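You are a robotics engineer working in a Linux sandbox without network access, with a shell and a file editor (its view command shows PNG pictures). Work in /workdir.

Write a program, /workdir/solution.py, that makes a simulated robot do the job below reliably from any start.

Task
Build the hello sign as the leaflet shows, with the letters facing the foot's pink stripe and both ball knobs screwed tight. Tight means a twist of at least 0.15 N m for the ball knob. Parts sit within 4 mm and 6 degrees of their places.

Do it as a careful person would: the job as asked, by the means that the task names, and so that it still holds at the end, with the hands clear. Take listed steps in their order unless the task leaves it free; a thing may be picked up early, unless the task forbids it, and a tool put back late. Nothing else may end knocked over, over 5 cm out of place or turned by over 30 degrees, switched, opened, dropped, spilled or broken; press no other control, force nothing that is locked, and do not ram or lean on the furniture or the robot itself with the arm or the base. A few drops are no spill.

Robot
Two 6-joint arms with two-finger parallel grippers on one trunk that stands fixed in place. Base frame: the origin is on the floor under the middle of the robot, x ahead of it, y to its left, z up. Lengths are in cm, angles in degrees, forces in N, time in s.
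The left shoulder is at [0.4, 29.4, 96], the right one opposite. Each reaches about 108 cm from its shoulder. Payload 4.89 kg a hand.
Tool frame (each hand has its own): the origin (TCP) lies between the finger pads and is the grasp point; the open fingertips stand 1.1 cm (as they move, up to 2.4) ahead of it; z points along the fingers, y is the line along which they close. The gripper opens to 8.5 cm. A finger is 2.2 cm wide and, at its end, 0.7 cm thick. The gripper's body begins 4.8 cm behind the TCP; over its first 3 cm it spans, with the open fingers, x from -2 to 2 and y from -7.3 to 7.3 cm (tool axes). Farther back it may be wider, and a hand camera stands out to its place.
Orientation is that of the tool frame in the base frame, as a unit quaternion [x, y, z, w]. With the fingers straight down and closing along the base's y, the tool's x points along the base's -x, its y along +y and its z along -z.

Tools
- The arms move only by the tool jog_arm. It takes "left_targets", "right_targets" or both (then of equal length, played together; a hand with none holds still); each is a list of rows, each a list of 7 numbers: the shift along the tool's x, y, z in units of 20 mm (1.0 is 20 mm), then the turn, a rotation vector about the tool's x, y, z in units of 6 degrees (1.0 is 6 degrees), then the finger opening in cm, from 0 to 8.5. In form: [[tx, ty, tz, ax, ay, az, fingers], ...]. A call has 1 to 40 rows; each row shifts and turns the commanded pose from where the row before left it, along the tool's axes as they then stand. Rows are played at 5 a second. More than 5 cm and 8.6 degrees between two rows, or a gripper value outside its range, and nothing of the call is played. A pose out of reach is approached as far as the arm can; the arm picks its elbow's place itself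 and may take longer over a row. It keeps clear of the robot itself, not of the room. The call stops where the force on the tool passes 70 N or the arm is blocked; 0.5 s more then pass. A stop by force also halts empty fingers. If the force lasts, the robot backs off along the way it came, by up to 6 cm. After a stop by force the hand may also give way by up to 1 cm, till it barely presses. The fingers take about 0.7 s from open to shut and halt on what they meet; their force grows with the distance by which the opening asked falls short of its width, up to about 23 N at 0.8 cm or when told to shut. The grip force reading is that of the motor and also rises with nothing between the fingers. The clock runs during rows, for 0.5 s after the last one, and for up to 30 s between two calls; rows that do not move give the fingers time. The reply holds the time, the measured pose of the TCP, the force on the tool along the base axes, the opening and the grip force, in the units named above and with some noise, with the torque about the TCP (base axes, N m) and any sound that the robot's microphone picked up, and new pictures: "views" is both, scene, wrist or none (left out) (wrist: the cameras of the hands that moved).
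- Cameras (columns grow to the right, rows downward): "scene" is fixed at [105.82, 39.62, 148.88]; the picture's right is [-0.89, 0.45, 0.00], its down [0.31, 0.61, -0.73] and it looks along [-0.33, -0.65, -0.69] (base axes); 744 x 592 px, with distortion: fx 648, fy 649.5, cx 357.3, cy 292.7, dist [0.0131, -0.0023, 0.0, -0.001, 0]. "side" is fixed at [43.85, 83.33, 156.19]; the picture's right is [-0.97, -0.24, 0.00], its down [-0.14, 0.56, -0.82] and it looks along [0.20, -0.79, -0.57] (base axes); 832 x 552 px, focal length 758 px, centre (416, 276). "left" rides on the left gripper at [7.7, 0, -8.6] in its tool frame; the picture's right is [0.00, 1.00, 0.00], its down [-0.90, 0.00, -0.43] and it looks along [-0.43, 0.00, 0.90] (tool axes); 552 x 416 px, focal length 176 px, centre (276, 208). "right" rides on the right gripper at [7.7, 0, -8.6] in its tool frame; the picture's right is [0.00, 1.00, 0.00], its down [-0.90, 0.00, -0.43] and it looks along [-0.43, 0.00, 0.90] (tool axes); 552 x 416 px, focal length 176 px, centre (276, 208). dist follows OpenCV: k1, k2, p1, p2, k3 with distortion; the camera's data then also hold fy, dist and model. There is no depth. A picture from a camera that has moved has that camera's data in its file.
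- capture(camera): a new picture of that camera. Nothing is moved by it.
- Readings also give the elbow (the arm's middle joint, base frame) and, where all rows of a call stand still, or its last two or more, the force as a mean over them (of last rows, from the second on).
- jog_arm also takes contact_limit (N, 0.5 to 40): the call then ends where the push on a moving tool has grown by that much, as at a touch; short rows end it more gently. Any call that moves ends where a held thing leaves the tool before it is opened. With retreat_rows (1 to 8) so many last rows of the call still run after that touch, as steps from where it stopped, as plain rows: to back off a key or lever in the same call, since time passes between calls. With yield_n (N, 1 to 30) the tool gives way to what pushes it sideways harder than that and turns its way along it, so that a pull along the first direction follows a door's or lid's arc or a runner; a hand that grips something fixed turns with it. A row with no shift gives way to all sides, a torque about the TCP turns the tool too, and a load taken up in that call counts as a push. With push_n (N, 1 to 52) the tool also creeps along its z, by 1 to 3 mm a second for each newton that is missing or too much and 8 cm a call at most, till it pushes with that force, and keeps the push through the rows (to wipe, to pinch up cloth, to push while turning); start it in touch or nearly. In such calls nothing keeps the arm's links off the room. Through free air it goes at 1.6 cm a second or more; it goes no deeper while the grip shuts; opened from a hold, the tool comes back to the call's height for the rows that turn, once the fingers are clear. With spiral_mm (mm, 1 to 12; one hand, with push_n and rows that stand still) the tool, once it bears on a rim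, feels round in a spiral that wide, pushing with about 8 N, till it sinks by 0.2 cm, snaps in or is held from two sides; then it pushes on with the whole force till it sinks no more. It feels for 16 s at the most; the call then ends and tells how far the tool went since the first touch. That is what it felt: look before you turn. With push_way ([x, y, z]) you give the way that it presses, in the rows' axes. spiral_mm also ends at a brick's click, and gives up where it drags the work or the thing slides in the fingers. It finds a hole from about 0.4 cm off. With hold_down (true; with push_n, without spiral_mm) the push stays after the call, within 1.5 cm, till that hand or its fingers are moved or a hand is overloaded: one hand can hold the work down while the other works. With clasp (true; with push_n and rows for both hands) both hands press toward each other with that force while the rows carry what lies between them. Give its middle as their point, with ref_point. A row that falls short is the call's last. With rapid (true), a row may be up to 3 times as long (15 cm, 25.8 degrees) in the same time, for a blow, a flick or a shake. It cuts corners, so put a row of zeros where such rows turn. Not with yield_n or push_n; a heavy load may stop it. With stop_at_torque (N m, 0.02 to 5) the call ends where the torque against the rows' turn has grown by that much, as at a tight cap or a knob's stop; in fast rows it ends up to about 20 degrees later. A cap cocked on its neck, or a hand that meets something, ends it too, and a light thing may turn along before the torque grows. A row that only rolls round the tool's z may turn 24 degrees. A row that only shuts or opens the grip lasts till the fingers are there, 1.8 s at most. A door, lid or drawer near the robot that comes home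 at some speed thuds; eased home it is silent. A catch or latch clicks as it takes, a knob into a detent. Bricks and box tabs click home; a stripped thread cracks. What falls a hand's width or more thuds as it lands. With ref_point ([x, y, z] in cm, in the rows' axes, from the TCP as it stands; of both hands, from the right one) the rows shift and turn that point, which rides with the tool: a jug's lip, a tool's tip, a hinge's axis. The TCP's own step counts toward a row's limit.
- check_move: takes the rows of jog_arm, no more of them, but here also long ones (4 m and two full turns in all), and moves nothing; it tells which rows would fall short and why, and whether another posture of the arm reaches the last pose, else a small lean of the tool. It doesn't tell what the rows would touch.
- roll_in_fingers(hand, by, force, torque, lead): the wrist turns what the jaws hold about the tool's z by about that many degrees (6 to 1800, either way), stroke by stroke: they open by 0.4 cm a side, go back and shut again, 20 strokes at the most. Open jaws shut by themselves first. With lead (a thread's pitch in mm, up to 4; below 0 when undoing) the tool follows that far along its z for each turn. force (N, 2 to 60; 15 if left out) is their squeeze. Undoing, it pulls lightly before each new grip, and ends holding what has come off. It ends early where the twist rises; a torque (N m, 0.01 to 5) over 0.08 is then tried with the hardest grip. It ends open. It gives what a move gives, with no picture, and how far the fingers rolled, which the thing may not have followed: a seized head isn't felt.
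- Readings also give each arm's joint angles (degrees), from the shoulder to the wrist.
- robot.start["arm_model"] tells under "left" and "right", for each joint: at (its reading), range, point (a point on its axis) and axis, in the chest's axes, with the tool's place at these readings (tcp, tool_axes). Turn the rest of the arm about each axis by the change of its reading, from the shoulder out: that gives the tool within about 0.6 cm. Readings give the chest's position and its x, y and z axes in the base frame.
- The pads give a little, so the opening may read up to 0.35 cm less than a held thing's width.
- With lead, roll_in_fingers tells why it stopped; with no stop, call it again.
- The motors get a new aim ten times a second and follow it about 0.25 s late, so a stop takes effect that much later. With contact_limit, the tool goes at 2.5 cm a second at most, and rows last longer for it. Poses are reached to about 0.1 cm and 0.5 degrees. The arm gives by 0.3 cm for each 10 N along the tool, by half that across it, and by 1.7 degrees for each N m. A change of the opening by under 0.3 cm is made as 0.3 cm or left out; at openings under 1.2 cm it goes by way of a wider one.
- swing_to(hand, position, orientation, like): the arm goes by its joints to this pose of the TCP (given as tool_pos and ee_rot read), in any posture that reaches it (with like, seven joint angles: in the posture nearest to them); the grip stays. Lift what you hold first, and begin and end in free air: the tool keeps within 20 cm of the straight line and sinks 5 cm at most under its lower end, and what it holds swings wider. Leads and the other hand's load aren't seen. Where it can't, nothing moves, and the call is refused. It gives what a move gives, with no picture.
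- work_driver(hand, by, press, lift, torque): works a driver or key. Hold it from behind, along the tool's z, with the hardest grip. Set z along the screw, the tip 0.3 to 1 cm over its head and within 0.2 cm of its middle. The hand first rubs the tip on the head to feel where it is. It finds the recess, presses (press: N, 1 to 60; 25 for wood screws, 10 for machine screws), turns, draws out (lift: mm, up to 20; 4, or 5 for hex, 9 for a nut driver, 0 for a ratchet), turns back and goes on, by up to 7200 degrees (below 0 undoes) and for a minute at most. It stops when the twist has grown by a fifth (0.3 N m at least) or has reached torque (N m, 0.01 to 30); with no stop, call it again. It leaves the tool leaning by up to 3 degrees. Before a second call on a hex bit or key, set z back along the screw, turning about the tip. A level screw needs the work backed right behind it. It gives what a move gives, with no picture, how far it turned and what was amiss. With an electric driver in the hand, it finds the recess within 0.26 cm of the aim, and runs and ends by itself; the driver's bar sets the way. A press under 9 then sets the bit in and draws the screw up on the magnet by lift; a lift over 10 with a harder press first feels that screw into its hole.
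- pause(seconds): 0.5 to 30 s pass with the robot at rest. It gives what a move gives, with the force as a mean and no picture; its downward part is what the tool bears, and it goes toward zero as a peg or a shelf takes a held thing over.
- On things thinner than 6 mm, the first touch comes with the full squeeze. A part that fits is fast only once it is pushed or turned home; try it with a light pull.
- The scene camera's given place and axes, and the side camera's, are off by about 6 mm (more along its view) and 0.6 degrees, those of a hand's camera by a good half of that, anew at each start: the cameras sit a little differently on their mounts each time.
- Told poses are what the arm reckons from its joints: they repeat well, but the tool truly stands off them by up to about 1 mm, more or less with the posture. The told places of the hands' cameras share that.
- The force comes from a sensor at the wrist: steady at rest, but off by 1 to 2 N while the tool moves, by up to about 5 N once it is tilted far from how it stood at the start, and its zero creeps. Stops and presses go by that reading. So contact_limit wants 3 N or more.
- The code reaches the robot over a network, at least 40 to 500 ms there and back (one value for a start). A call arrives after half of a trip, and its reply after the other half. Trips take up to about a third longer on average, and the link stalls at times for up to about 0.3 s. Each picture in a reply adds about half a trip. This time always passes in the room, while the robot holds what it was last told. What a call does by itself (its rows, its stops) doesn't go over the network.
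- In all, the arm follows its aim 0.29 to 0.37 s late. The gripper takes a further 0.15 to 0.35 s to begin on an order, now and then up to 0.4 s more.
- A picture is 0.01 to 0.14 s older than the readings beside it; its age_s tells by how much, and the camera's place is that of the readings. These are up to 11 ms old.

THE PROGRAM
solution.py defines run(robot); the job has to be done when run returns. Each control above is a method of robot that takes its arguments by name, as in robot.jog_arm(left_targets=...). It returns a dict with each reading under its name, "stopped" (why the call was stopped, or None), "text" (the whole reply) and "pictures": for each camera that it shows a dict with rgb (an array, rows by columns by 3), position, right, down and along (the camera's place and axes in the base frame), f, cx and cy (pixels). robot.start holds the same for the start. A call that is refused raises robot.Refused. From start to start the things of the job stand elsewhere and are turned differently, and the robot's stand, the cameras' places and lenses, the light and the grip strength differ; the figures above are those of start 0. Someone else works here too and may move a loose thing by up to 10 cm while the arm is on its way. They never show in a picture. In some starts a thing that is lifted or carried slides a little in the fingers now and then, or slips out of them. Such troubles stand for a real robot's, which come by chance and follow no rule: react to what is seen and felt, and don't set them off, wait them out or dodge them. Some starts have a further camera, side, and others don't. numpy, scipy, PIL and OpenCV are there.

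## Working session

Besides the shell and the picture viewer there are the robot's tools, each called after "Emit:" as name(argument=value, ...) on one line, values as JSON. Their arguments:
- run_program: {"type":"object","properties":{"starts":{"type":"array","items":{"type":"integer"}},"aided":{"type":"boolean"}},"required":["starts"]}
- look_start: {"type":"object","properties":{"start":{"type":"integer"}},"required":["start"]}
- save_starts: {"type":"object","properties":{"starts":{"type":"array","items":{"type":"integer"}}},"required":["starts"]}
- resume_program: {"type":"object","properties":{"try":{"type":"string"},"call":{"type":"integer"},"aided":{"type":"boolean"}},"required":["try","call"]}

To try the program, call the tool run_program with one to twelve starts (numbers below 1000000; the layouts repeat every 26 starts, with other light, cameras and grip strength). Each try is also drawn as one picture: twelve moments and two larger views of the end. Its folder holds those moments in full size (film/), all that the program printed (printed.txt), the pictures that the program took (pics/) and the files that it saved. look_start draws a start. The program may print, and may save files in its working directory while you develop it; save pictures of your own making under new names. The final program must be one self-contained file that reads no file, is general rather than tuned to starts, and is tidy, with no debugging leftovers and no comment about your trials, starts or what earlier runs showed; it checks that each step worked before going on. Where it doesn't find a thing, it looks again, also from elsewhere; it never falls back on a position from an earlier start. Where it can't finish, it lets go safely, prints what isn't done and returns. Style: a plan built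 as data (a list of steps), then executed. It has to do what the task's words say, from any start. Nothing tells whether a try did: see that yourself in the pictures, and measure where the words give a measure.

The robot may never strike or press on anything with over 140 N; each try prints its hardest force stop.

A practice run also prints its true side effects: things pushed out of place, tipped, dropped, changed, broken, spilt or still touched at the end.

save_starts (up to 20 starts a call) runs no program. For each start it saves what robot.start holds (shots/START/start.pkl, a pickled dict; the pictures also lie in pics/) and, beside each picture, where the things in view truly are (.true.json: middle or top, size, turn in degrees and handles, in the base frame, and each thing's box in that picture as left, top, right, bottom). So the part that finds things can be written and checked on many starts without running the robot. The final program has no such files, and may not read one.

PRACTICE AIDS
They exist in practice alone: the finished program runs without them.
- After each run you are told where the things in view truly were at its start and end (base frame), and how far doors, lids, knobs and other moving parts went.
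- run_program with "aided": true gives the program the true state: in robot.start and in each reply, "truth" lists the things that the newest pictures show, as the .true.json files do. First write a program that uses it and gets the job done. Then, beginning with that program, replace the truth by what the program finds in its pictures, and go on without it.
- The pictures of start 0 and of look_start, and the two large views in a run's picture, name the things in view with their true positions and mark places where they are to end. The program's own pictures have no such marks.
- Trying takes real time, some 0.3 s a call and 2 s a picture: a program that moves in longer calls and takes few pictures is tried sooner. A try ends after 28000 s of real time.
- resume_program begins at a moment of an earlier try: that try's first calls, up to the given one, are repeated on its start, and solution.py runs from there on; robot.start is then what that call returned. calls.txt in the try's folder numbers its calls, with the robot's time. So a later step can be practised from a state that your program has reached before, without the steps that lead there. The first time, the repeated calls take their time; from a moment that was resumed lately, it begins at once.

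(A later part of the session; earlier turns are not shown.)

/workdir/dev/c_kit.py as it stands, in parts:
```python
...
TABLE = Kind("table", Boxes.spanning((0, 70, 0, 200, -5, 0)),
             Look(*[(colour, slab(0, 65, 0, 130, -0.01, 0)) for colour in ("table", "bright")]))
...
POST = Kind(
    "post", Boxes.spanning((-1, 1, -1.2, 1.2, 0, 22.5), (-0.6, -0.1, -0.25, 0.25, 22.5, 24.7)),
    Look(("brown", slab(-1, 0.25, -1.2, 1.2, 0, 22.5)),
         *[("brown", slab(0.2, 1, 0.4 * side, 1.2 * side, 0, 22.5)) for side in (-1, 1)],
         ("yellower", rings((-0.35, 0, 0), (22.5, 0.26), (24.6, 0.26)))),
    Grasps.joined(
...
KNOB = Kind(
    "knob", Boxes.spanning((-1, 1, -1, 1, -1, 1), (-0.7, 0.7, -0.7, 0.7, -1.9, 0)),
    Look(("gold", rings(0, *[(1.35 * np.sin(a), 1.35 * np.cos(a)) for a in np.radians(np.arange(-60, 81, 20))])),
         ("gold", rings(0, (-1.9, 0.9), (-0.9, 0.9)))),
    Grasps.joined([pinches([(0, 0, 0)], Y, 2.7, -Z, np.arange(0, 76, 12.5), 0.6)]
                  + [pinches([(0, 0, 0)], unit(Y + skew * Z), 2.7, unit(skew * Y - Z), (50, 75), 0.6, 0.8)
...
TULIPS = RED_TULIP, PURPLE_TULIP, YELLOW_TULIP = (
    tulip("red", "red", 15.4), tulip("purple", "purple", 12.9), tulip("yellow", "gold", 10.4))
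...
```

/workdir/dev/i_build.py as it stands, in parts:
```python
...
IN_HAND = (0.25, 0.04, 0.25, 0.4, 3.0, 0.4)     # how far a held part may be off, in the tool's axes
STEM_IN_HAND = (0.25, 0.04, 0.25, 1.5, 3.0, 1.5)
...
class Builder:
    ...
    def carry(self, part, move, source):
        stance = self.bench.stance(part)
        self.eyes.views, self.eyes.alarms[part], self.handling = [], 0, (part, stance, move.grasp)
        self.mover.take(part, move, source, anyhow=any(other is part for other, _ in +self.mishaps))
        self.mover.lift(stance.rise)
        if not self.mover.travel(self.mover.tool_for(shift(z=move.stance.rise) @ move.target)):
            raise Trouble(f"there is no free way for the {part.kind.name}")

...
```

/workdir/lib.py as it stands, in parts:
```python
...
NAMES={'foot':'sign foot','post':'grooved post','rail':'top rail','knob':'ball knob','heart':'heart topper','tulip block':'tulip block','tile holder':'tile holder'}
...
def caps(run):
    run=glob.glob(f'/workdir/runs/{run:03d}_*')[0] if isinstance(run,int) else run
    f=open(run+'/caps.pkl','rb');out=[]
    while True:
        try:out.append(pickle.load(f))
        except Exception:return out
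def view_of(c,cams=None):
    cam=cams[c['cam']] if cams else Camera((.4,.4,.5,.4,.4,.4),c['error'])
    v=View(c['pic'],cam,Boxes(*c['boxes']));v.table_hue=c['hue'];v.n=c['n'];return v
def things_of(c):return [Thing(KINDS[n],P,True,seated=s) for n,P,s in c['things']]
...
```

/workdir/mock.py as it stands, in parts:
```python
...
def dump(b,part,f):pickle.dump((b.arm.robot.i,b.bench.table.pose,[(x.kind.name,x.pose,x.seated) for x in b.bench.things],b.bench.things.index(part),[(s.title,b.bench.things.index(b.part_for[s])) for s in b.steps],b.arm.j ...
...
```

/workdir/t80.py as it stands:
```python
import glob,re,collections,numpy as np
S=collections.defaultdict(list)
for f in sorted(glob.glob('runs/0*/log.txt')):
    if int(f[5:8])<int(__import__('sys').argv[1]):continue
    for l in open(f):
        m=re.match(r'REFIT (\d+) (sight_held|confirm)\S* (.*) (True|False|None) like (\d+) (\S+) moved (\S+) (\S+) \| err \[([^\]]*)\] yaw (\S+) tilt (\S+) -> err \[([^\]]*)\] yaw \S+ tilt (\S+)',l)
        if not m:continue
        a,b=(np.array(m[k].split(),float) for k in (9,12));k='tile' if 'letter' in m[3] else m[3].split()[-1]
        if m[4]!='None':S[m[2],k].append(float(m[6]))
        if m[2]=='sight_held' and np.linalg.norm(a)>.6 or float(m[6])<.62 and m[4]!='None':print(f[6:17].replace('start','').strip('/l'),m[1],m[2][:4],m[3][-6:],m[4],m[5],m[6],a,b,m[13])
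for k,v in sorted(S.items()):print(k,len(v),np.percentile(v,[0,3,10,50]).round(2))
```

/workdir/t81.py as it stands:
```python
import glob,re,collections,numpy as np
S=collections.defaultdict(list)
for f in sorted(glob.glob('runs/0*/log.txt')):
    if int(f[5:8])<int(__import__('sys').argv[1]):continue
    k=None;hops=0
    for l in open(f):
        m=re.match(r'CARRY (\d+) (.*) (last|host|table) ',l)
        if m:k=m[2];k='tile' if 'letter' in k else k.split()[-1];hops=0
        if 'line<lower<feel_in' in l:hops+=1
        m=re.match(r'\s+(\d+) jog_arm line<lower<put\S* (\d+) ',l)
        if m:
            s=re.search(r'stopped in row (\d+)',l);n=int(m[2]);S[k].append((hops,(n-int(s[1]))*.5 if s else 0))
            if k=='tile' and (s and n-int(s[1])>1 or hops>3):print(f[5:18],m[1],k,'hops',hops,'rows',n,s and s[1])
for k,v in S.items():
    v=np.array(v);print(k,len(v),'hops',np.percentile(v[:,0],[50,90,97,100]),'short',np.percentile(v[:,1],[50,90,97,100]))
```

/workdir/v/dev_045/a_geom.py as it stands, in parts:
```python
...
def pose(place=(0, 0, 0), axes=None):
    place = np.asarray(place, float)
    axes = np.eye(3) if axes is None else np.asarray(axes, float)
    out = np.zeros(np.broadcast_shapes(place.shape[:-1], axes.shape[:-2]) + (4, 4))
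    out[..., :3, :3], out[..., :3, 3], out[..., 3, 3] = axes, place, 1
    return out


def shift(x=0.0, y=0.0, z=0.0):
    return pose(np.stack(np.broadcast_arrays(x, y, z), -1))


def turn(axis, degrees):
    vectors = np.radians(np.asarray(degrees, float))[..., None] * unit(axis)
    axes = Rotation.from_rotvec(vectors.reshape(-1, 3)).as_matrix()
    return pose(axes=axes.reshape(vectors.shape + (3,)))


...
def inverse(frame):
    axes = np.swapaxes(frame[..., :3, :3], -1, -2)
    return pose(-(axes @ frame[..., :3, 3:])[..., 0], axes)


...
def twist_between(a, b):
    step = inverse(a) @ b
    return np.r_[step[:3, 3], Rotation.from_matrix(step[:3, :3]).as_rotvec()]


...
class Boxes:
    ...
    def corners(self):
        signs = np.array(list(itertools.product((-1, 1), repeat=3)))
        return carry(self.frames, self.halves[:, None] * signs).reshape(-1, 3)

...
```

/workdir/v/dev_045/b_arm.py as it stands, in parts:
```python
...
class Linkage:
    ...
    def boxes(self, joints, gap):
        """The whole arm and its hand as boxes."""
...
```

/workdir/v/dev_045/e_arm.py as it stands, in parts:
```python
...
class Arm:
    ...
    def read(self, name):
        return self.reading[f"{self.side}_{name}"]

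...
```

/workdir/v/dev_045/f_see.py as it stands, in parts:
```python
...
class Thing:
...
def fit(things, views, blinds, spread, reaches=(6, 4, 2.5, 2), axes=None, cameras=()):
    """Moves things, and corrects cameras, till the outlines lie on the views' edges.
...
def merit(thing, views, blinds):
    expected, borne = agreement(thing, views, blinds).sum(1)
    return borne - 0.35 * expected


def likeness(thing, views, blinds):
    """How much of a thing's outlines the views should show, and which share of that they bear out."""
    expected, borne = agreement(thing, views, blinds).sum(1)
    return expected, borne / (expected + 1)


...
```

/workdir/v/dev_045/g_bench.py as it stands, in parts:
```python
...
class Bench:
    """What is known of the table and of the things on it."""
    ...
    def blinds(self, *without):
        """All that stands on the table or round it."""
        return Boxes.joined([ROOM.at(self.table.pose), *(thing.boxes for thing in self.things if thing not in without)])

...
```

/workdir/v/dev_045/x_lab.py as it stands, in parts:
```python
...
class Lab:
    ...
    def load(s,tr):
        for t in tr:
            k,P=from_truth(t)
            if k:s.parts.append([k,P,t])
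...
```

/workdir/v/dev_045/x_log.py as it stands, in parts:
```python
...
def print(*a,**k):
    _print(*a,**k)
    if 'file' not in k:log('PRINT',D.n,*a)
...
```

```bash
cd /workdir && python3 lg.py 42_1 231 243 | cut -c1-170; python3 lg.py 42_9 226 231 | cut -c1-170;  python3 lg.py 42_9 255 263 | cut -c1-170; python3 lg.py 46_57 180 200 | cut -c1-170; df -h /workdir | tail -1
```

```text
== uns/042_start1
231 follow<go<travel<carry 16 518.7 [80.21, -16.81, 112.32] [0.0, -0.4, 0.0] 1.4
232 follow<go<travel<carry 7 520.8 [81.83, -26.82, 102.85] [-0.6, 0.7, 5.4] 1.4
233 follow<go<travel<carry 3 522.1 [82.01, -26.79, 102.02] [-0.6, 0.0, 6.3] 1.4
234 capture right capture<sight_held
235 capture scene capture<sight_held
REFIT 235 sight_held L True like 63 0.90 moved 0.04 0.3 | [0.02 0.01 0.09] yaw 1 tilt 0/21 -> [0.03 -0.02 0.12] yaw 1 tilt 0/21
REFIT 235 sight foot True like 371 0.70 moved 0.00 0.0 | [0.11 0. -0. ] yaw 0 tilt 0/0 -> [0.11 0. -0. ] yaw 0 tilt 0/0
REFIT 235 sight post True like 42 0.69 moved 0.00 0.0 | [0.14 -0.02 -0.19] yaw -1 tilt 0/0 -> [0.14 -0.02 -0.19] yaw -1 tilt 0/0
REFIT 235 sight post True like 120 0.85 moved 0.03 1.0 | [-0.12 0.04 -0.33] yaw 0 tilt 0/1 -> [0.04 -0.05 -0.33] yaw 0 tilt 1/1
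236 feel_in<enter<put<build_in<do 2 523.7 [82.12, -26.88, 101.61] [-1.4, -0.8, 6.5] 1.4
237 line<lower<feel_in<enter<put 10 {cl: 3} 526.4 [82.1, -26.89, 99.96] [-0.1, -0.2, -0.2] 1.4
238 line<lower<put<build_in<do 16 {cl: 5} 527.6 [82.15, -26.84, 99.67] [-0.2, -0.3, 0.3] 1.4 stopped in row 3 TOUCH
PRINT 238 slide in the L: the L does not go home.
239 line<lift<free_hand<do 3 528.9 [82.14, -26.87, 103.64] [-0.4, -0.5, -0.8] 1.4
240 follow<go<travel<free_hand<do 7 531.4 [83.73, -39.71, 107.37] [-0.3, 0.1, -0.6] 1.4
241 follow<go<travel<free_hand<do 7 533.5 [82.93, -40.73, 92.42] [-0.4, -0.2, -0.2] 1.4
242 follow<go<travel<free_hand<do 7 535.6 [84.64, -43.14, 79.45] [-6.1, 3.4, 12.5] 1.4
243 line<lower<set_down<put<free_hand 6 {cl: 3.5} 536.8 [84.76, -43.25, 78.92] [-0.3, -0.4, -0.3] 1.4 stopped in row 3 TOUCH
== uns/042_start9
226 capture right capture<sight_held
227 capture scene capture<sight_held
REFIT 227 sight_held L True like 63 0.72 moved 0.06 0.3 | [0.6 0.74 -0.08] yaw 0 tilt 1/1 -> [0.55 0.7 -0.09] yaw 0 tilt 1/1
REFIT 227 sight foot True like 392 0.66 moved 0.02 0.0 | [-0.01 0.11 -0. ] yaw -0 tilt 0/0 -> [0.01 0.1 -0. ] yaw 0 tilt 0/0
REFIT 227 sight post True like 34 0.59 moved 0.03 1.0 | [0.31 -0.05 -0.14] yaw -0 tilt 1/1 -> [0.15 0.07 -0.14] yaw -0 tilt 0/1
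REFIT 227 sight post True like 139 0.72 moved 0.01 0.2 | [0.05 0.11 -0.08] yaw 0 tilt 0/0 -> [0.02 0.08 -0.08] yaw 0 tilt 0/0
228 feel_in<enter<put<build_in<do 2 548.8 [71.64, -21.35, 101.71] [1.1, -1.5, 1.3] 1.41
229 line<lower<feel_in<enter<put 10 {cl: 3} 550.8 [71.7, -21.39, 101.04] [1.9, -1.5, 0.8] 1.41 stopped in row 6 TOUCH
230 feel_in<enter<put<build_in<do 3 552.3 [71.45, -21.47, 101.66] [0.9, -0.9, -0.1] 1.41
231 line<lower<feel_in<enter<put 10 {cl: 3} 554.5 [71.52, -21.53, 101.04] [1.6, -1.4, 2.0] 1.41 stopped in row 7 TOUCH
== uns/042_start9
255 feel_in<enter<put<build_in<do 3 593.5 [71.89, -20.81, 101.45] [-0.4, -0.4, -0.3] 1.41
256 line<lower<feel_in<enter<put 10 {cl: 4} 596.2 [71.89, -20.82, 100.46] [-0.4, -0.4, 1.1] 1.41 stopped in row 10 TOUCH
257 line<lower<put<build_in<do 17 {cl: 5} 597.6 [71.93, -20.84, 100.3] [-0.6, 0.0, -0.9] 1.41 stopped in row 3 TOUCH
PRINT 257 slide in the L: the L does not go home.
258 line<lift<free_hand<do 2 598.9 [71.91, -20.82, 103.84] [-1.1, 0.0, -1.1] 1.41
259 follow<go<travel<free_hand<do 4 600.9 [76.35, -21.73, 106.83] [-0.8, 0.0, 0.4] 1.41
260 follow<go<travel<free_hand<do 33 608.4 [81.48, -41.77, 78.83] [-0.7, 0.8, -0.6] 1.41
261 line<lower<set_down<put<free_hand 5 {cl: 3.5} 610.2 [81.51, -41.84, 78.17] [-1.4, 0.2, 0.2] 1.41 stopped in row 5 TOUCH
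262 stay<grip<release<set_down<put 3 611.9 [81.52, -41.84, 78.18] [-1.4, 0.1, -0.1] 2.6
263 line<release<set_down<put<free_hand 3 613.4 [81.68, -41.63, 82.65] [-0.5, -0.1, -0.5] 2.6
== ns/046_start57
180 capture left capture<glance
181 capture scene capture<glance
REFIT 181 check_bench L True like 100 0.91 moved 0.13 0.1 | [0.11 0.15 -0. ] yaw 0 tilt 0/0 -> [0.21 0.07 -0. ] yaw 0 tilt 0/0
CARRY 181 L last cost 0.7 g 8 1.4 slants 0 0 wider 0.0 to [64.87 43.6 90.5 ]
182 line<take<carry 3 {cl: 8} 474.3 [37.32, 67.58, 77.97] [-0.3, -0.1, 0.2] 2.56
183 stay<grip<take<carry 3 476.3 [37.32, 67.59, 77.97] [-0.2, -0.3, 0.1] 1.4
184 line<lift<carry 1 477.4 [37.33, 67.6, 78.97] [0.0, 0.7, -0.8] 1.4
185 follow<go<travel<carry 14 481.3 [61.36, 55.21, 98.36] [-0.4, 0.2, -1.0] 1.4
186 follow<go<travel<carry 6 483.4 [65.65, 46.18, 103.53] [-0.4, -0.1, -0.5] 1.4
187 follow<go<travel<carry 4 485.1 [64.81, 43.55, 101.96] [0.1, 0.6, -0.8] 1.4
188 capture left capture<sight_held
189 capture scene capture<sight_held
REFIT 189 sight_held L True like 75 0.78 moved 0.15 1.1 | [0.1 -0.04 0.33] yaw 0 tilt 0/4 -> [0.14 0.03 0.21] yaw 0 tilt 1/4
REFIT 189 sight foot True like 365 0.80 moved 0.01 0.2 | [0.17 0.1 -0. ] yaw 0 tilt 0/0 -> [0.18 0.09 -0. ] yaw -0 tilt 0/0
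REFIT 189 sight post True like 58 0.77 moved 0.00 0.2 | [0.16 0.08 -0.28] yaw 0 tilt 0/0 -> [0.13 0.06 -0.28] yaw 0 tilt 1/0
REFIT 189 sight post True like 135 0.81 moved 0.02 0.6 | [0.19 -0.03 -0.22] yaw -1 tilt 0/0 -> [0.21 0.08 -0.22] yaw -1 tilt 0/0
190 feel_in<enter<put<build_in<do 2 487.3 [64.69, 43.45, 101.74] [-0.1, 0.0, -0.6] 1.4
191 line<lower<feel_in<enter<put 10 {cl: 3} 490.0 [64.67, 43.53, 100.78] [0.2, 0.4, 0.3] 1.4 stopped in row 10 (left hand): the force on the tool changed by as much as wa
192 line<lower<put<build_in<do 17 {cl: 5} 491.3 [64.69, 43.55, 100.7] [0.1, 0.1, -0.5] 1.4 stopped in row 2 (left hand): the force on the tool changed by as much as was a
PRINT 192 slide in the L: the L does not go home.
193 line<lift<free_hand<do 2 492.6 [64.59, 43.55, 103.75] [-0.6, 0.1, -0.7] 1.4
194 follow<go<travel<free_hand<do 5 494.8 [65.29, 42.24, 112.12] [-0.5, -0.3, -0.8] 1.4
195 follow<go<travel<free_hand<do 17 499.0 [61.51, 68.14, 78.98] [0.2, -0.3, -0.6] 1.4
196 line<lower<set_down<put<free_hand 4 {cl: 3.5} 500.8 [61.48, 68.13, 78.51] [-0.5, 0.1, -0.6] 1.4 stopped in row 4 (left hand): the force on the tool changed by as much
197 stay<grip<release<set_down<put 3 502.6 [61.48, 68.13, 78.51] [0.1, -0.3, 0.0] 2.56
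198 line<release<set_down<put<free_hand 3 504.1 [61.4, 68.18, 83.01] [-0.2, -0.3, -1.0] 2.56
199 follow<go<look<look_at 5 506.2 [60.1, 66.48, 88.71] [-0.1, 0.0, -0.4] 2.56
200 follow<go<look<look_at 8 508.8 [60.61, 63.5, 82.8] [-1.0, -1.3, -0.9] 2.56
/dev/vda        252G  9.5G   72G  12% /
```

```bash
cd /workdir && sed -i "s/if k=='tile' and (s and n-int(s\[1\])>1 or hops>3)/if (s and n-int(s[1])>0 or hops>5)/" t81.py && python3 t81.py 30; python3 t80.py 38
```

```text
037_start25/l 355 post hops 6 rows 6 None
038_start10/l 118 post hops 12 rows 6 6
038_start21/l 97 post hops 12 rows 6 None
038_start21/l 169 post hops 18 rows 6 None
038_start21/l 697 tulip hops 7 rows 6 None
038_start24/l 618 tulip hops 7 rows 6 6
041_start8/lo 164 post hops 3 rows 7 2
042_start1/lo 238 tile hops 1 rows 16 3
042_start17/l 514 tulip hops 8 rows 6 None
042_start9/lo 257 tile hops 13 rows 17 3
043_start12/l 162 post hops 11 rows 6 None
043_start12/l 585 tulip hops 25 rows 4 4
043_start2/lo 106 post hops 1 rows 6 3
045_start12/l 589 tulip hops 6 rows 6 6
046_start2/lo 98 post hops 1 rows 6 3
046_start57/l 192 tile hops 1 rows 17 2
046_start78/l 137 post hops 21 rows 6 5
046_start78/l 319 tile hops 16 rows 16 4
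post 88 hops [ 1.  2. 12. 21.] short [0.   0.   0.89 2.5 ]
tile 132 hops [ 1.  1.  1. 16.] short [0.   0.   0.42 7.5 ]
rail 23 hops [1.   1.   1.34 2.  ] short [0. 0. 0. 0.]
heart 22 hops [1. 2. 3. 3.] short [0. 0. 0. 0.]
tulip 74 hops [ 1.   3.7  7.  25. ] short [0. 0. 0. 0.]
38_24 427 conf rail True 100 0.50 [0.05 0.03 0.  ] [ 0.07  0.08 -0.04] 0/0
42_1 172 sigh tter O True 55 0.43 [0.06 0.05 0.14] [0.07 0.02 0.11] 0/1
42_14 89 sigh post True 107 0.70 [-1.23  0.03  0.12] [-0.04  0.04  0.08] 1/1
42_17 85 sigh post True 124 0.95 [-0.8   0.33  0.49] [-0.02 -0.01  0.23] 2/2
42_17 256 conf tter L True 62 0.55 [0.06 0.01 0.  ] [ 0.12 -0.02 -0.07] 0/180
42_17 291 sigh tter E True 59 0.88 [-0.05 -0.07  1.02] [-0.09 -0.12  1.02] 0/1
42_9 227 sigh tter L True 63 0.72 [ 0.6   0.74 -0.08] [ 0.55  0.7  -0.09] 1/1
42_9 240 sigh tter L True 50 0.91 [ 0.54  0.7  -0.14] [0.07 0.24 0.08] 4/1
42_9 396 sigh rail True 99 0.30 [-0.03  0.13 -0.03] [0.17 0.35 0.17] 1/0
42_9 406 conf rail True 123 0.39 [-0.01  0.21 -0.  ] [ 0.05  0.18 -0.06] 0/0
43_12 306 sigh rail True 112 0.31 [-0.06 -0.1  -0.03] [ 0.08  0.06 -0.05] 1/1
43_17 92 sigh post True 121 0.94 [-0.79  0.33  0.09] [-0.06 -0.02  0.05] 3/3
43_17 336 sigh tter E True 59 0.87 [-0.    0.04  0.6 ] [-0.02  0.09  0.53] 0/1
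43_17 381 sigh rail True 105 0.45 [ 0.05 -0.01  0.01] [0.12 0.21 0.23] 1/0
43_2 103 sigh post True 129 0.85 [ 0.03 -0.05  2.21] [0.   0.01 2.16] 0/180
43_2 310 conf tter L True 44 0.52 [ 0.03  0.03 -0.  ] [0.06 0.11 0.02] 0/0
46_2 95 sigh post True 130 0.85 [-0.1   0.09  2.19] [-0.06  0.06  2.2 ] 1/180
46_2 261 conf tter L True 44 0.51 [-0.07 -0.06 -0.  ] [-0.05 -0.01 -0.02] 0/0
46_60 533 sigh knob True 22 0.52 [-0.05 -0.06 -0.09] [-0.07 -0.12 -0.04] 1/1
46_62 134 conf post True 50 0.56 [ 0.07 -0.01 -0.05] [ 0.02  0.01 -0.05] 0/0
46_78 283 sigh tter L True 89 0.52 [-0.09  0.06  1.42] [-0.09  0.07  0.86] 2/13
46_78 296 sigh tter L True 88 0.54 [-0.05  0.18  0.86] [0.01 0.17 0.77] 0/16
46_78 324 conf tter L True 82 0.43 [-0.14  0.96 -1.1 ] [-0.04  0.99 -1.03] 0/11
46_78 517 sigh knob True 26 0.61 [-0.    0.18 -0.01] [-0.01  0.18  0.01] 0/1
('confirm', 'heart') 20 [0.65 0.71 0.76 0.93]
('confirm', 'knob') 43 [0.68 0.77 0.8  0.94]
('confirm', 'post') 46 [0.56 0.65 0.7  0.86]
('confirm', 'rail') 21 [0.39 0.46 0.7  0.78]
('confirm', 'tile') 114 [0.43 0.58 0.71 0.96]
('confirm', 'tulip') 65 [0.7  0.79 0.86 0.95]
('sight_held', 'heart') 16 [0.65 0.66 0.68 0.8 ]
('sight_held', 'knob') 34 [0.52 0.61 0.66 0.77]
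('sight_held', 'post') 74 [0.7  0.78 0.83 0.9 ]
('sight_held', 'rail') 16 [0.3  0.3  0.38 0.76]
('sight_held', 'tile') 90 [0.43 0.65 0.74 0.9 ]
('sight_held', 'tulip') 61 [0.63 0.65 0.78 0.93]
```

```bash
cd /workdir && cat > t82a.py <<'E'
exec(open('lib.py').read())
# gathers sight_held and confirm cases
out=[];conf=[]
for d in sorted(glob.glob('/workdir/runs/0*')):
    if int(d[14:17])<38:continue
    try:C=caps(d)
    except Exception:continue
    for c,e in zip(C,C[1:]):
        if c['who'].startswith('sight_held') or '<sight_held' in c['who']:
            if c['cam']!='scene' and c['held']:out.append((d[14:].replace('start',''),c,e))
print(len(out),C[-5]['who'])
small=[]
for name,c,e in out:
    small.append((name,c,e))
pickle.dump(small,open('v/held.pkl','wb'))
E
python3 t82a.py; ls -la v/held.pkl
```

```text
291 glance
-rw-r--r-- 1 agent agent 596052305 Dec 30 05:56 v/held.pkl
```

```bash
cd /workdir && cat > t82.py <<'E'
exec(open('lib.py').read())
import re
H=pickle.load(open('v/held.pkl','rb'))
def terr(th,truth):
    k=th.kind;n=NAMES.get(k.name,'letter tile' if 'letter' in k.name else 'wooden tulip')
    c=[t for t in truth if t['name']==n]
    if not c:return np.zeros(3)*np.nan,np.nan
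    cs=k.boxes.corners();mid=carry(th.pose,[(cs.min(0)+cs.max(0))/2 if k is not KNOB else (0,0,-.275)])[0]
    t=min(c,key=lambda t:np.linalg.norm(t['centre']-mid));tilt=np.degrees(np.arccos(np.clip(th.pose[2,2],-1,1)))
    return mid-t['centre'],tilt-min(t['tilt'],180-t['tilt'])
def case(c,e):
    V=[view_of(c),view_of(e)];b=Bench(Thing(TABLE,c['table']));b.things=things_of(c);t=b.things[c['held'][0]];t.pose=c['tool']@c['held'][1]
    return V,t,b.blinds(t),c['tool']
def plain(t,V,bl,tool,reaches=(10,6,4,2.5,2)):
    m=Thing(t.kind,t.pose);fit([m],V,lambda _:bl,STEM_IN_HAND if t.kind in TULIPS else IN_HAND,reaches,tool);return m
SL=[(x,z,a) for x in(0,-.9,.9) for z in(0,-.9,.9) for a in(0,-12,12)]
def multi(t,V,bl,tool):
    out=[]
    for x,z,a in SL:
        m=plain(Thing(t.kind,tool@shift(x,0,z)@turn(Y,a)@inverse(tool)@t.pose),V,bl,tool,(10,6,4,2.5,2))
        out.append((merit(m,V,bl),*likeness(m,V,bl),m))
    return out
if __name__=='__main__':
    part=int(sys.argv[1]);R=[];rng=np.random.default_rng(part)
    for name,c,e in H[part::2]:
        V,t,bl,tool=case(c,e);t0=time.time();o=multi(t,V,bl,tool);dt=time.time()-t0
        rec=dict(name=name,n=c['n'],kind=t.kind.name,tool=tool,believed=t.pose,dt=dt,res=[(a,b,s,m.pose,*terr(m,e['truth'])) for a,b,s,m in o],syn=[])
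        if o[0][2]>.7 and np.linalg.norm(rec['res'][0][4])<.35:
            for k in range(2):
                a=rng.uniform(-1.9,1.9);r=rng.uniform(.5,1.5);ang=rng.normal(0,8 if t.kind is not POST else 3)
                good=o[0][3].pose;bel=inverse(tool@shift(r*np.sin(a),0,r*np.cos(a))@turn(Y,ang)@inverse(tool))@good
                oo=multi(Thing(t.kind,bel),V,bl,tool);rec['syn'].append((good,bel,[(a,b,s,m.pose) for a,b,s,m in oo]))
        R.append(rec)
    pickle.dump(R,open(f'v/held_res{part}.pkl','wb'))
E
export OMP_NUM_THREADS=1 OPENBLAS_NUM_THREADS=1; (time python3 t82.py 0) 2>&1 | tail -4 & (python3 t82.py 1 | tail -3); wait
```

```text
real	3m7.805s
user	3m6.208s
sys	0m0.460s
```

```bash
cd /workdir && cat > t83.py <<'E'
exec(open('lib.py').read())
R=pickle.load(open('v/held_res0.pkl','rb'))+pickle.load(open('v/held_res1.pkl','rb'))
print(len(R),np.mean([r['dt'] for r in R]))
def dev(k,P,Q,tool):
    t=twist_between(tool,Q@inverse(P)@tool);return np.hypot(t[0],t[2]),abs(np.degrees(t[4]))
def pick(res,bel,tool,m0,m1,m2):
    sc=[r[0]-(n>0)*m0-m1*dev(0,bel,r[3],tool)[0]-m2*dev(0,bel,r[3],tool)[1] for n,r in enumerate(res)];return int(np.argmax(sc))
def tip(k,P,Q):
    pts={'post':[(0,0,0)],'rail':[(-4.35,0,0),(4.35,0,0)],'knob':[(0,0,-1.9)],'heart':[(0,0,0)]}.get(k,[(0,0,0)] if 'tulip' in k else [(-3.7,0,-1.9),(3.7,0,-1.9)])
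    return np.linalg.norm(carry(P,pts)-carry(Q,pts),axis=1).max()
for m in [(1e9,0,0),(0,0,0),(2,0,0),(4,0,0),(8,0,0),(1,2,.2),(2,2,.2),(2,4,.3),(2,6,.5)]:
    S=collections.defaultdict(lambda:np.zeros(5));txt=[]
    for r in R:
        k='tile' if 'letter' in r['kind'] else r['kind'].split()[-1]
        n=pick(r['res'],r['believed'],r['tool'],*m);a,b=r['res'][0],r['res'][n];ea,eb=(np.linalg.norm(x[4])+abs(x[5])/15 for x in(a,b))
        S[k][0]+=eb<ea-.2;S[k][1]+=eb>ea+.2
        if abs(eb-ea)>.2:txt.append(f"   {r['name']} {r['n']} {k} merit {a[0]:.0f}>{b[0]:.0f} exp {a[1]:.0f} share {a[2]:.2f}>{b[2]:.2f} {a[4]} {a[5]:.0f} > {b[4]} {b[5]:.0f}")
        for good,bel,res in r['syn']:
            S[k][2]+=1;S[k][3]+=tip(r['kind'],good,res[pick(res,bel,r['tool'],*m)][3])<.35
    print(m,{k:f'+{v[0]:.0f} -{v[1]:.0f} syn {v[3]/v[2]:.2f}' for k,v in sorted(S.items())})
    if m in((2,0,0),(2,4,.3)):print('\n'.join(txt))
E
python3 t83.py
```

```text
291 0.47192439017017274
(1000000000.0, 0, 0) {'heart': '+0 -0 syn 0.04', 'knob': '+0 -0 syn 0.24', 'post': '+0 -0 syn 0.34', 'rail': '+0 -0 syn 0.60', 'tile': '+0 -0 syn 0.14', 'tulip': '+0 -0 syn 0.21'}
(0, 0, 0) {'heart': '+0 -13 syn 0.29', 'knob': '+1 -29 syn 0.63', 'post': '+1 -18 syn 0.74', 'rail': '+0 -5 syn 0.65', 'tile': '+4 -59 syn 0.27', 'tulip': '+0 -44 syn 0.41'}
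(2, 0, 0) {'heart': '+0 -10 syn 0.29', 'knob': '+0 -12 syn 0.65', 'post': '+0 -15 syn 0.73', 'rail': '+0 -5 syn 0.65', 'tile': '+4 -32 syn 0.28', 'tulip': '+0 -34 syn 0.41'}
   042_1 195 tile merit 32>34 exp 59 share 0.88>0.90 [-0.    0.02 -0.05] -0 > [ 0.04 -0.02  0.57] 0
   042_1 263 tile merit 33>38 exp 59 share 0.90>0.95 [ 0.06 -0.14  0.09] 0 > [0.05 0.09 0.18] 12
   042_14 178 post merit 35>37 exp 61 share 0.91>0.90 [-0.05  0.01 -0.07] 0 > [-0.01  0.7  -0.57] 5
   042_14 658 tulip merit 48>52 exp 84 share 0.91>0.93 [0.06 0.03 0.04] -0 > [-0.47  1.12  0.35] 10
   042_17 244 tile merit 27>29 exp 64 share 0.77>0.82 [-0.03  0.01  0.1 ] 1 > [-0.04 -0.02  0.94] 0
   042_17 333 rail merit 35>45 exp 102 share 0.69>0.80 [-0.03  0.01  0.27] 1 > [-0.05 -0.01  1.05] 11
   042_17 422 knob merit 8>11 exp 19 share 0.75>0.74 [ 0.05 -0.04 -0.05] 0 > [ 0.19 -0.08 -0.68] 9
   042_17 493 tulip merit 32>43 exp 89 share 0.70>0.80 [-0.04 -0.07 -0.  ] 1 > [-0.04 -0.24 -0.63] 7
   042_9 131 post merit 48>52 exp 102 share 0.82>0.87 [ 0.07  0.12 -0.12] -0 > [0.29 0.36 0.75] 2
   042_9 239 tile merit 29>32 exp 50 share 0.91>0.89 [0.07 0.24 0.08] 3 > [0.22 0.4  0.9 ] 0
   042_9 302 tile merit 30>33 exp 63 share 0.82>0.83 [-0.06  0.11  0.03] 0 > [-0.05  0.13  0.18] 10
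   042_9 578 tulip merit 37>49 exp 87 share 0.77>0.86 [-0.    0.21  0.16] 0 > [-0.05  0.09 -0.5 ] 7
   043_11 198 tile merit 43>48 exp 71 share 0.95>0.93 [ 0.   -0.23  0.01] 0 > [ 0.   -0.3  -0.21] 11
   043_11 245 tile merit 41>46 exp 77 share 0.87>0.89 [-0.03 -0.2  -0.02] -1 > [-0.05  0.18  0.36] 4
   043_11 311 knob merit 14>18 exp 30 share 0.77>0.60 [-0.02  0.06  0.11] -1 > [-0.75  1.34  0.11] 12
   043_11 435 heart merit 7>9 exp 18 share 0.69>0.72 [ 0.04 -0.37  0.03] 1 > [ 0.03 -0.42  0.28] 12
   043_12 91 post merit 72>80 exp 127 share 0.91>0.91 [ 0.01  0.09 -0.04] 0 > [0.12 0.2  0.3 ] 1
   043_12 143 post merit 55>58 exp 107 share 0.86>0.88 [ 0.21  0.31 -0.1 ] -1 > [ 0.31  0.41 -0.1 ] 2
   043_12 241 tile merit 27>29 exp 60 share 0.78>0.79 [ 0.03 -0.    0.06] -0 > [0.25 0.25 0.08] 11
   043_12 500 heart merit 14>17 exp 29 share 0.82>0.85 [-0.    0.08 -0.01] 0 > [0.17 0.24 1.31] 12
   043_12 536 tulip merit 42>45 exp 74 share 0.90>0.93 [0.06 0.38 0.1 ] -0 > [ 0.05  0.53 -0.49] 5
   043_12 603 tulip merit 29>34 exp 68 share 0.77>0.79 [0.12 0.23 0.11] 0 > [-0.03 -0.54 -0.06] 6
   043_12 727 tulip merit 35>52 exp 117 share 0.64>0.76 [-0.04 -0.09  0.12] -1 > [-0.05  0.22  0.07] 5
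   043_17 335 tile merit 32>35 exp 59 share 0.87>0.91 [-0.02  0.09  0.53] -1 > [-0.13 -0.24  0.59] 12
   043_17 467 knob merit 7>10 exp 17 share 0.72>0.87 [-0.03  0.04  0.03] 0 > [-0.03  0.05  0.24] 9
   043_17 539 tulip merit 35>45 exp 89 share 0.74>0.81 [-0.01 -0.09  0.06] 1 > [ 0.01 -0.3  -0.67] 6
   043_17 588 tulip merit 43>47 exp 82 share 0.86>0.89 [ 0.19  0.25 -0.01] -0 > [-0.21 -0.33  0.54] 1
   043_6 290 tile merit 47>51 exp 74 share 0.98>0.98 [ 0.04 -0.11 -0.  ] -0 > [ 0.05 -0.14 -0.04] 8
   044_11 506 tulip merit 19>30 exp 64 share 0.63>0.65 [0.06 0.08 0.09] -0 > [ 0.61  2.04 -0.2 ] 11
   045_12 523 tulip merit 43>49 exp 75 share 0.91>0.95 [0.04 0.23 0.09] 0 > [ 0.04  0.45 -0.32] 11
   045_12 572 tulip merit 35>53 exp 115 share 0.64>0.75 [ 0.03 -0.35  0.07] 1 > [ 0.05 -0.24 -0.14] 11
   046_2 146 post merit 63>69 exp 101 share 0.96>0.97 [-0.02  0.08  0.09] 1 > [0.16 0.37 0.76] 0
   046_2 186 post merit 58>61 exp 93 share 0.96>0.96 [0.08 0.07 0.  ] -0 > [-0.01 -0.11  0.3 ] -0
   046_2 276 tile merit 36>40 exp 65 share 0.89>0.95 [0.03 0.06 0.04] 0 > [0.03 0.04 0.81] 1
   046_2 522 tulip merit 39>43 exp 74 share 0.87>0.89 [0.05 0.08 0.07] 0 > [ 0.1   0.21 -0.34] 11
   046_2 568 tulip merit 38>46 exp 82 share 0.80>0.87 [-0.05 -0.06  0.08] 1 > [-0.17 -0.4  -0.39] 8
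   046_57 239 tile merit 40>43 exp 74 share 0.88>0.91 [0.22 0.05 0.04] -1 > [ 0.33 -0.07 -0.13] 3
   046_60 444 rail merit 30>49 exp 106 share 0.63>0.84 [-0.01  0.   -0.04] 1 > [ 0.31 -0.06  0.1 ] 5
   046_60 532 knob merit 4>7 exp 22 share 0.52>0.47 [-0.07 -0.12 -0.04] -0 > [ 0.29  1.36 -0.1 ] 11
   046_60 645 tulip merit 43>46 exp 106 share 0.75>0.77 [-0.04  0.01  0.09] 1 > [-0.68  0.17  0.1 ] 8
   046_62 124 post merit 61>64 exp 106 share 0.91>0.91 [-0.01  0.06 -0.01] 0 > [-0.02  0.2   0.71] 1
   046_62 742 knob merit 10>12 exp 25 share 0.73>0.77 [ 0.08 -0.09 -0.05] 0 > [ 0.23 -0.09 -0.08] 13
   046_62 834 tulip merit 33>38 exp 74 share 0.78>0.82 [ 0.1  -0.1   0.11] 1 > [ 0.12 -0.05 -0.25] 9
   046_62 881 tulip merit 50>53 exp 84 share 0.93>0.92 [0.03 0.   0.12] 0 > [-0.1   0.05  0.39] 1
   046_67 233 tile merit 32>34 exp 60 share 0.88>0.88 [-0.04  0.23  0.01] -1 > [ 0.01  0.39 -0.05] 12
   046_67 384 knob merit 6>10 exp 15 share 0.71>0.85 [ 0.1   0.04 -0.06] -1 > [-0.29  0.15  0.9 ] 11
   046_67 455 tulip merit 36>42 exp 71 share 0.85>0.88 [-0.03  0.01  0.06] -0 > [-0.19  0.36  0.09] 10
   046_67 498 tulip merit 42>49 exp 80 share 0.86>0.92 [0.01 0.2  0.11] -0 > [ 0.05  0.31 -0.37] 6
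   046_78 282 tile merit 16>36 exp 89 share 0.52>0.73 [-0.09  0.07  0.86] -11 > [0.04 0.1  0.26] -0
   046_78 667 tulip merit 48>56 exp 108 share 0.78>0.86 [0.03 0.13 0.13] 1 > [-0.19 -0.33  0.2 ] 8
   042_1 234 tile merit 36>43 exp 63 share 0.90>0.97 [ 0.03 -0.02  0.12] -21 > [ 0.03 -0.01  0.22] -10
   042_1 289 tile merit 35>37 exp 58 share 0.94>0.92 [ 0.   -0.06  0.25] 1 > [ 0.   -0.21  0.18] 12
   042_1 348 rail merit 49>54 exp 102 share 0.82>0.85 [ 0.06  0.02 -0.01] 0 > [0.05 0.02 1.01] 13
   042_16 590 tulip merit 41>44 exp 66 share 0.96>0.96 [0.08 0.02 0.06] -1 > [0.07 0.05 0.45] -1
   042_17 190 tile merit 33>36 exp 60 share 0.88>0.92 [-0.1  -0.09 -0.07] -1 > [-0.16 -0.24 -0.09] 12
   042_17 312 tile merit 29>33 exp 67 share 0.77>0.87 [0.04 0.05 0.36] 0 > [-0.1  -0.33  0.39] 13
   042_17 468 heart merit 11>13 exp 21 share 0.83>0.86 [0.01 0.08 0.02] 0 > [0.14 0.38 0.04] 11
   042_17 506 tulip merit 38>43 exp 86 share 0.78>0.81 [-0.01 -0.07  0.08] 0 > [ 0.03 -0.3  -0.38] 7
   042_17 552 tulip merit 43>48 exp 82 share 0.86>0.87 [0.09 0.19 0.01] -0 > [ 0.31  0.46 -0.38] 8
   042_9 80 post merit 73>80 exp 124 share 0.93>0.92 [-0.03  0.03 -0.04] 0 > [0.36 0.56 0.76] 0
   042_9 126 post merit 54>57 exp 104 share 0.86>0.84 [ 0.14  0.24 -0.02] 1 > [ 0.25  0.35 -0.89] 2
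   042_9 226 tile merit 24>31 exp 63 share 0.72>0.91 [ 0.55  0.7  -0.09] -0 > [-0.03 -0.   -0.04] -0
   042_9 280 tile merit 24>26 exp 62 share 0.72>0.76 [0.02 0.11 0.04] 0 > [0.06 0.15 0.94] 0
   042_9 555 heart merit 8>13 exp 24 share 0.65>0.86 [0.01 0.07 0.06] 0 > [0.   0.04 1.19] 12
   043_11 92 post merit 83>89 exp 131 share 0.98>0.97 [-0.01 -0.1   0.  ] -0 > [-0.09  0.26  0.67] 0
   043_11 173 tile merit 37>43 exp 72 share 0.85>0.93 [ 0.   -0.08  0.03] 1 > [-0.01  0.23  0.53] 3
   043_11 221 tile merit 41>51 exp 67 share 0.94>0.94 [ 0.02 -0.09  0.02] -0 > [0.01 0.   0.3 ] 8
   043_11 269 rail merit 48>52 exp 117 share 0.76>0.80 [-0.01 -0.05  0.01] -1 > [-0.02 -0.02  0.31] 2
   043_11 388 knob merit 12>15 exp 28 share 0.75>0.85 [0.03 0.01 0.  ] 1 > [-0.19  0.02  0.55] 2
   043_11 462 tulip merit 50>60 exp 93 share 0.87>0.93 [ 0.01 -0.05  0.08] 2 > [ 0.29 -0.33 -0.4 ] 11
   043_11 612 tulip merit 46>60 exp 106 share 0.77>0.88 [0.01 0.11 0.09] 0 > [-0.08 -0.2   0.11] 2
   043_12 134 post merit 52>57 exp 101 share 0.86>0.90 [ 0.27  0.3  -0.01] -2 > [-0.06 -0.13  0.67] -2
   043_12 156 post merit 52>54 exp 104 share 0.84>0.85 [ 0.16  0.2  -0.19] -0 > [ 0.27  0.31 -0.22] 2
   043_12 217 tile merit 22>26 exp 60 share 0.71>0.76 [ 0.    0.03 -0.05] 1 > [0.24 0.27 0.84] 12
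   043_12 305 rail merit -4>7 exp 112 share 0.31>0.41 [ 0.08  0.06 -0.05] 0 > [0.14 0.13 1.05] 10
   043_12 435 knob merit 12>14 exp 30 share 0.71>0.75 [-0.01  0.02 -0.03] -1 > [-0.19  0.21 -0.08] 12
   043_12 523 tulip merit 41>46 exp 70 share 0.92>0.95 [0.04 0.18 0.12] 1 > [ 0.03  0.47 -0.29] 10
   043_12 616 tulip merit 33>36 exp 69 share 0.82>0.85 [0.14 0.17 0.07] -2 > [-0.08 -0.68  0.61] -3
   043_12 772 tulip merit 43>45 exp 92 share 0.81>0.84 [ 0.02 -0.   -0.01] 0 > [-0.1   0.21  0.08] 1
   043_13 205 tile merit 49>51 exp 76 share 0.98>0.98 [-0.01 -0.02  0.09] -0 > [ 0.   -0.03 -0.02] 6
   043_13 460 heart merit 9>11 exp 24 share 0.70>0.75 [0.04 0.05 0.06] 0 > [ 0.07 -0.03  0.28] 13
   043_17 116 post merit 67>70 exp 104 share 0.98>0.93 [-0.07 -0.14 -0.15] 0 > [0.23 0.51 0.78] 0
   043_17 196 tile merit 31>35 exp 66 share 0.82>0.88 [-0.01 -0.05  0.13] 0 > [-0.01 -0.09  1.06] 0
   043_17 358 tile merit 33>35 exp 60 share 0.89>0.92 [-0.03 -0.03 -0.12] -1 > [-0.14 -0.3  -0.28] 2
   043_17 514 heart merit 10>13 exp 17 share 0.89>0.91 [ 0.04  0.05 -0.12] -0 > [ 0.14  0.31 -0.09] 11
   043_17 565 tulip merit 57>62 exp 111 share 0.86>0.87 [-0.03 -0.08  0.18] -0 > [ 0.01 -0.22 -0.24] 4
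   043_2 171 post merit 62>68 exp 101 share 0.95>0.95 [-0.01 -0.1  -0.03] 1 > [0.18 0.29 0.77] 1
   043_2 299 tile merit 38>41 exp 62 share 0.95>0.95 [-0.02 -0.04 -0.04] 0 > [-0.03 -0.04  0.02] 10
   044_11 535 tulip merit 54>62 exp 106 share 0.85>0.87 [-0.02 -0.02  0.04] 1 > [-0.14 -0.47  0.33] 0
   045_12 547 tulip merit 75>77 exp 171 share 0.78>0.79 [-0.04 -0.03  0.21] 0 > [-0.32 -0.22  0.08] 5
   045_12 585 tulip merit 36>43 exp 119 share 0.65>0.69 [ 0.02 -0.24  0.03] 1 > [ 0.02 -0.55 -0.21] 11
   046_2 128 post merit 55>58 exp 104 share 0.87>0.87 [0.07 0.08 0.04] 0 > [0.16 0.13 0.71] 1
   046_2 251 tile merit 32>35 exp 64 share 0.84>0.89 [ 0.06  0.02 -0.01] -0 > [0.06 0.01 0.81] -1
   046_2 376 knob merit 6>12 exp 18 share 0.62>0.57 [-0.07 -0.11  0.02] 0 > [ 0.51  1.17 -0.02] 12
   046_2 498 heart merit 12>15 exp 21 share 0.88>0.92 [-0.04 -0.03  0.01] 1 > [-0.11 -0.11 -0.62] 7
   046_57 215 tile merit 33>39 exp 75 share 0.78>0.91 [0.11 0.07 0.12] -1 > [0.11 0.07 0.38] 1
   046_57 261 tile merit 38>41 exp 71 share 0.87>0.90 [0.12 0.05 0.08] -1 > [ 0.25 -0.07 -0.14] 12
   046_57 342 knob merit 15>17 exp 31 share 0.80>0.83 [0.12 0.17 0.09] 0 > [ 0.21  0.25 -0.03] 14
   046_57 508 tulip merit 71>82 exp 133 share 0.88>0.91 [ 0.2  -0.22 -0.04] -0 > [ 0.2  -0.38 -0.53] 6
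   046_60 172 tile merit 35>37 exp 58 share 0.94>0.98 [ 0.03 -0.02  0.11] -1 > [ 0.19 -0.06 -0.1 ] 11
   046_60 396 tile merit 34>38 exp 63 share 0.88>0.94 [ 0.01 -0.03  0.23] 0 > [ 0.21 -0.07  0.01] 13
   046_60 577 heart merit 12>16 exp 23 share 0.83>0.76 [ 0.12  0.01 -0.  ] 0 > [-1.12  0.29  0.24] 0
   046_60 623 tulip merit 7>15 exp 19 share 0.70>0.80 [-0.04 -0.02  0.  ] -1 > [-0.36  0.82  1.56] 10
   046_62 334 tile merit 37>40 exp 70 share 0.87>0.88 [0.04 0.04 0.05] 1 > [0.04 0.06 0.4 ] 1
   046_62 622 knob merit 10>15 exp 27 share 0.70>0.69 [ 0.14 -0.01  0.04] -1 > [-0.36 -0.02 -0.83] 11
   046_62 810 heart merit 16>20 exp 33 share 0.80>0.76 [-0.03 -0.14  0.09] 0 > [-0.03  0.47 -0.15] 12
   046_62 856 tulip merit 61>66 exp 101 share 0.95>0.94 [ 0.13 -0.13  0.17] -0 > [ 0.19 -0.25 -0.01] 8
   046_67 151 tile merit 27>31 exp 48 share 0.90>0.93 [-0.08  0.01 -0.17] 1 > [-0.14 -0.15 -0.19] 13
   046_67 272 tile merit 30>33 exp 48 share 0.96>0.96 [-0.03 -0.    0.  ] 0 > [0.05 0.33 0.89] 11
   046_67 432 heart merit 11>14 exp 21 share 0.84>0.68 [-0.08  0.07 -0.03] 0 > [0.26 1.18 1.23] 12
   046_78 295 tile merit 18>33 exp 88 share 0.54>0.71 [0.01 0.17 0.77] -16 > [0.05 0.21 0.38] -1
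   046_78 516 knob merit 7>11 exp 26 share 0.61>0.77 [-0.01  0.18  0.01] -1 > [-0.04  0.16  0.19] 8
(4, 0, 0) {'heart': '+0 -2 syn 0.29', 'knob': '+0 -3 syn 0.52', 'post': '+0 -6 syn 0.70', 'rail': '+0 -5 syn 0.80', 'tile': '+4 -8 syn 0.27', 'tulip': '+0 -24 syn 0.40'}
(8, 0, 0) {'heart': '+0 -0 syn 0.17', 'knob': '+0 -0 syn 0.50', 'post': '+0 -0 syn 0.61', 'rail': '+0 -3 syn 0.85', 'tile': '+2 -1 syn 0.25', 'tulip': '+0 -12 syn 0.39'}
(1, 2, 0.2) {'heart': '+0 -3 syn 0.17', 'knob': '+0 -4 syn 0.59', 'post': '+1 -7 syn 0.73', 'rail': '+0 -4 syn 0.70', 'tile': '+4 -15 syn 0.33', 'tulip': '+0 -29 syn 0.40'}
(2, 2, 0.2) {'heart': '+0 -0 syn 0.21', 'knob': '+0 -1 syn 0.57', 'post': '+0 -7 syn 0.72', 'rail': '+0 -4 syn 0.70', 'tile': '+4 -7 syn 0.32', 'tulip': '+0 -22 syn 0.39'}
(2, 4, 0.3) {'heart': '+0 -0 syn 0.21', 'knob': '+0 -0 syn 0.46', 'post': '+0 -4 syn 0.69', 'rail': '+0 -4 syn 0.75', 'tile': '+4 -3 syn 0.31', 'tulip': '+0 -14 syn 0.42'}
   042_17 333 rail merit 35>45 exp 102 share 0.69>0.80 [-0.03  0.01  0.27] 1 > [-0.05 -0.01  1.05] 11
   042_17 493 tulip merit 32>43 exp 89 share 0.70>0.80 [-0.04 -0.07 -0.  ] 1 > [-0.04 -0.24 -0.63] 7
   042_9 578 tulip merit 37>47 exp 87 share 0.77>0.85 [-0.    0.21  0.16] 0 > [0.17 0.51 0.19] 7
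   043_11 245 tile merit 41>46 exp 77 share 0.87>0.89 [-0.03 -0.2  -0.02] -1 > [-0.05  0.18  0.36] 4
   043_12 91 post merit 72>80 exp 127 share 0.91>0.91 [ 0.01  0.09 -0.04] 0 > [0.12 0.2  0.3 ] 1
   043_12 603 tulip merit 29>34 exp 68 share 0.77>0.79 [0.12 0.23 0.11] 0 > [-0.03 -0.54 -0.06] 6
   043_12 727 tulip merit 35>52 exp 117 share 0.64>0.76 [-0.04 -0.09  0.12] -1 > [-0.05  0.22  0.07] 5
   043_17 539 tulip merit 35>45 exp 89 share 0.74>0.81 [-0.01 -0.09  0.06] 1 > [ 0.01 -0.3  -0.67] 6
   044_11 506 tulip merit 19>27 exp 64 share 0.63>0.74 [0.06 0.08 0.09] -0 > [ 0.03 -0.05 -0.99] 0
   045_12 572 tulip merit 35>53 exp 115 share 0.64>0.75 [ 0.03 -0.35  0.07] 1 > [ 0.05 -0.24 -0.14] 11
   046_2 568 tulip merit 38>45 exp 82 share 0.80>0.88 [-0.05 -0.06  0.08] 1 > [0.13 0.42 0.25] 1
   046_60 444 rail merit 30>49 exp 106 share 0.63>0.84 [-0.01  0.   -0.04] 1 > [ 0.31 -0.06  0.1 ] 5
   046_67 498 tulip merit 42>49 exp 80 share 0.86>0.89 [0.01 0.2  0.11] -0 > [-0.23 -0.58  0.28] 8
   046_78 282 tile merit 16>36 exp 89 share 0.52>0.72 [-0.09  0.07  0.86] -11 > [0.01 0.08 0.18] -2
   046_78 667 tulip merit 48>56 exp 108 share 0.78>0.86 [0.03 0.13 0.13] 1 > [-0.19 -0.33  0.2 ] 8
   042_1 234 tile merit 36>43 exp 63 share 0.90>0.97 [ 0.03 -0.02  0.12] -21 > [ 0.03 -0.01  0.22] -10
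   042_9 80 post merit 73>80 exp 124 share 0.93>0.92 [-0.03  0.03 -0.04] 0 > [0.36 0.56 0.76] 0
   042_9 226 tile merit 24>31 exp 63 share 0.72>0.91 [ 0.55  0.7  -0.09] -0 > [-0.03 -0.   -0.04] -0
   043_11 92 post merit 83>89 exp 131 share 0.98>0.97 [-0.01 -0.1   0.  ] -0 > [-0.09  0.26  0.67] 0
   043_11 221 tile merit 41>51 exp 67 share 0.94>0.94 [ 0.02 -0.09  0.02] -0 > [0.01 0.   0.3 ] 8
   043_11 269 rail merit 48>52 exp 117 share 0.76>0.80 [-0.01 -0.05  0.01] -1 > [-0.02 -0.02  0.31] 2
   043_11 462 tulip merit 50>58 exp 93 share 0.87>0.92 [ 0.01 -0.05  0.08] 2 > [-0.02 -0.01 -0.1 ] 6
   043_11 612 tulip merit 46>60 exp 106 share 0.77>0.88 [0.01 0.11 0.09] 0 > [-0.08 -0.2   0.11] 2
   043_12 305 rail merit -4>7 exp 112 share 0.31>0.41 [ 0.08  0.06 -0.05] 0 > [0.14 0.13 1.05] 10
   043_2 171 post merit 62>68 exp 101 share 0.95>0.95 [-0.01 -0.1  -0.03] 1 > [0.18 0.29 0.77] 1
   044_11 535 tulip merit 54>62 exp 106 share 0.85>0.87 [-0.02 -0.02  0.04] 1 > [-0.14 -0.47  0.33] 0
   046_57 215 tile merit 33>39 exp 75 share 0.78>0.91 [0.11 0.07 0.12] -1 > [0.11 0.07 0.38] 1
   046_57 508 tulip merit 71>82 exp 133 share 0.88>0.91 [ 0.2  -0.22 -0.04] -0 > [ 0.2  -0.38 -0.53] 6
   046_78 295 tile merit 18>33 exp 88 share 0.54>0.70 [0.01 0.17 0.77] -16 > [0.05 0.22 0.49] -2
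(2, 6, 0.5) {'heart': '+0 -0 syn 0.21', 'knob': '+0 -0 syn 0.44', 'post': '+0 -3 syn 0.62', 'rail': '+0 -2 syn 0.70', 'tile': '+2 -1 syn 0.27', 'tulip': '+0 -9 syn 0.42'}
```

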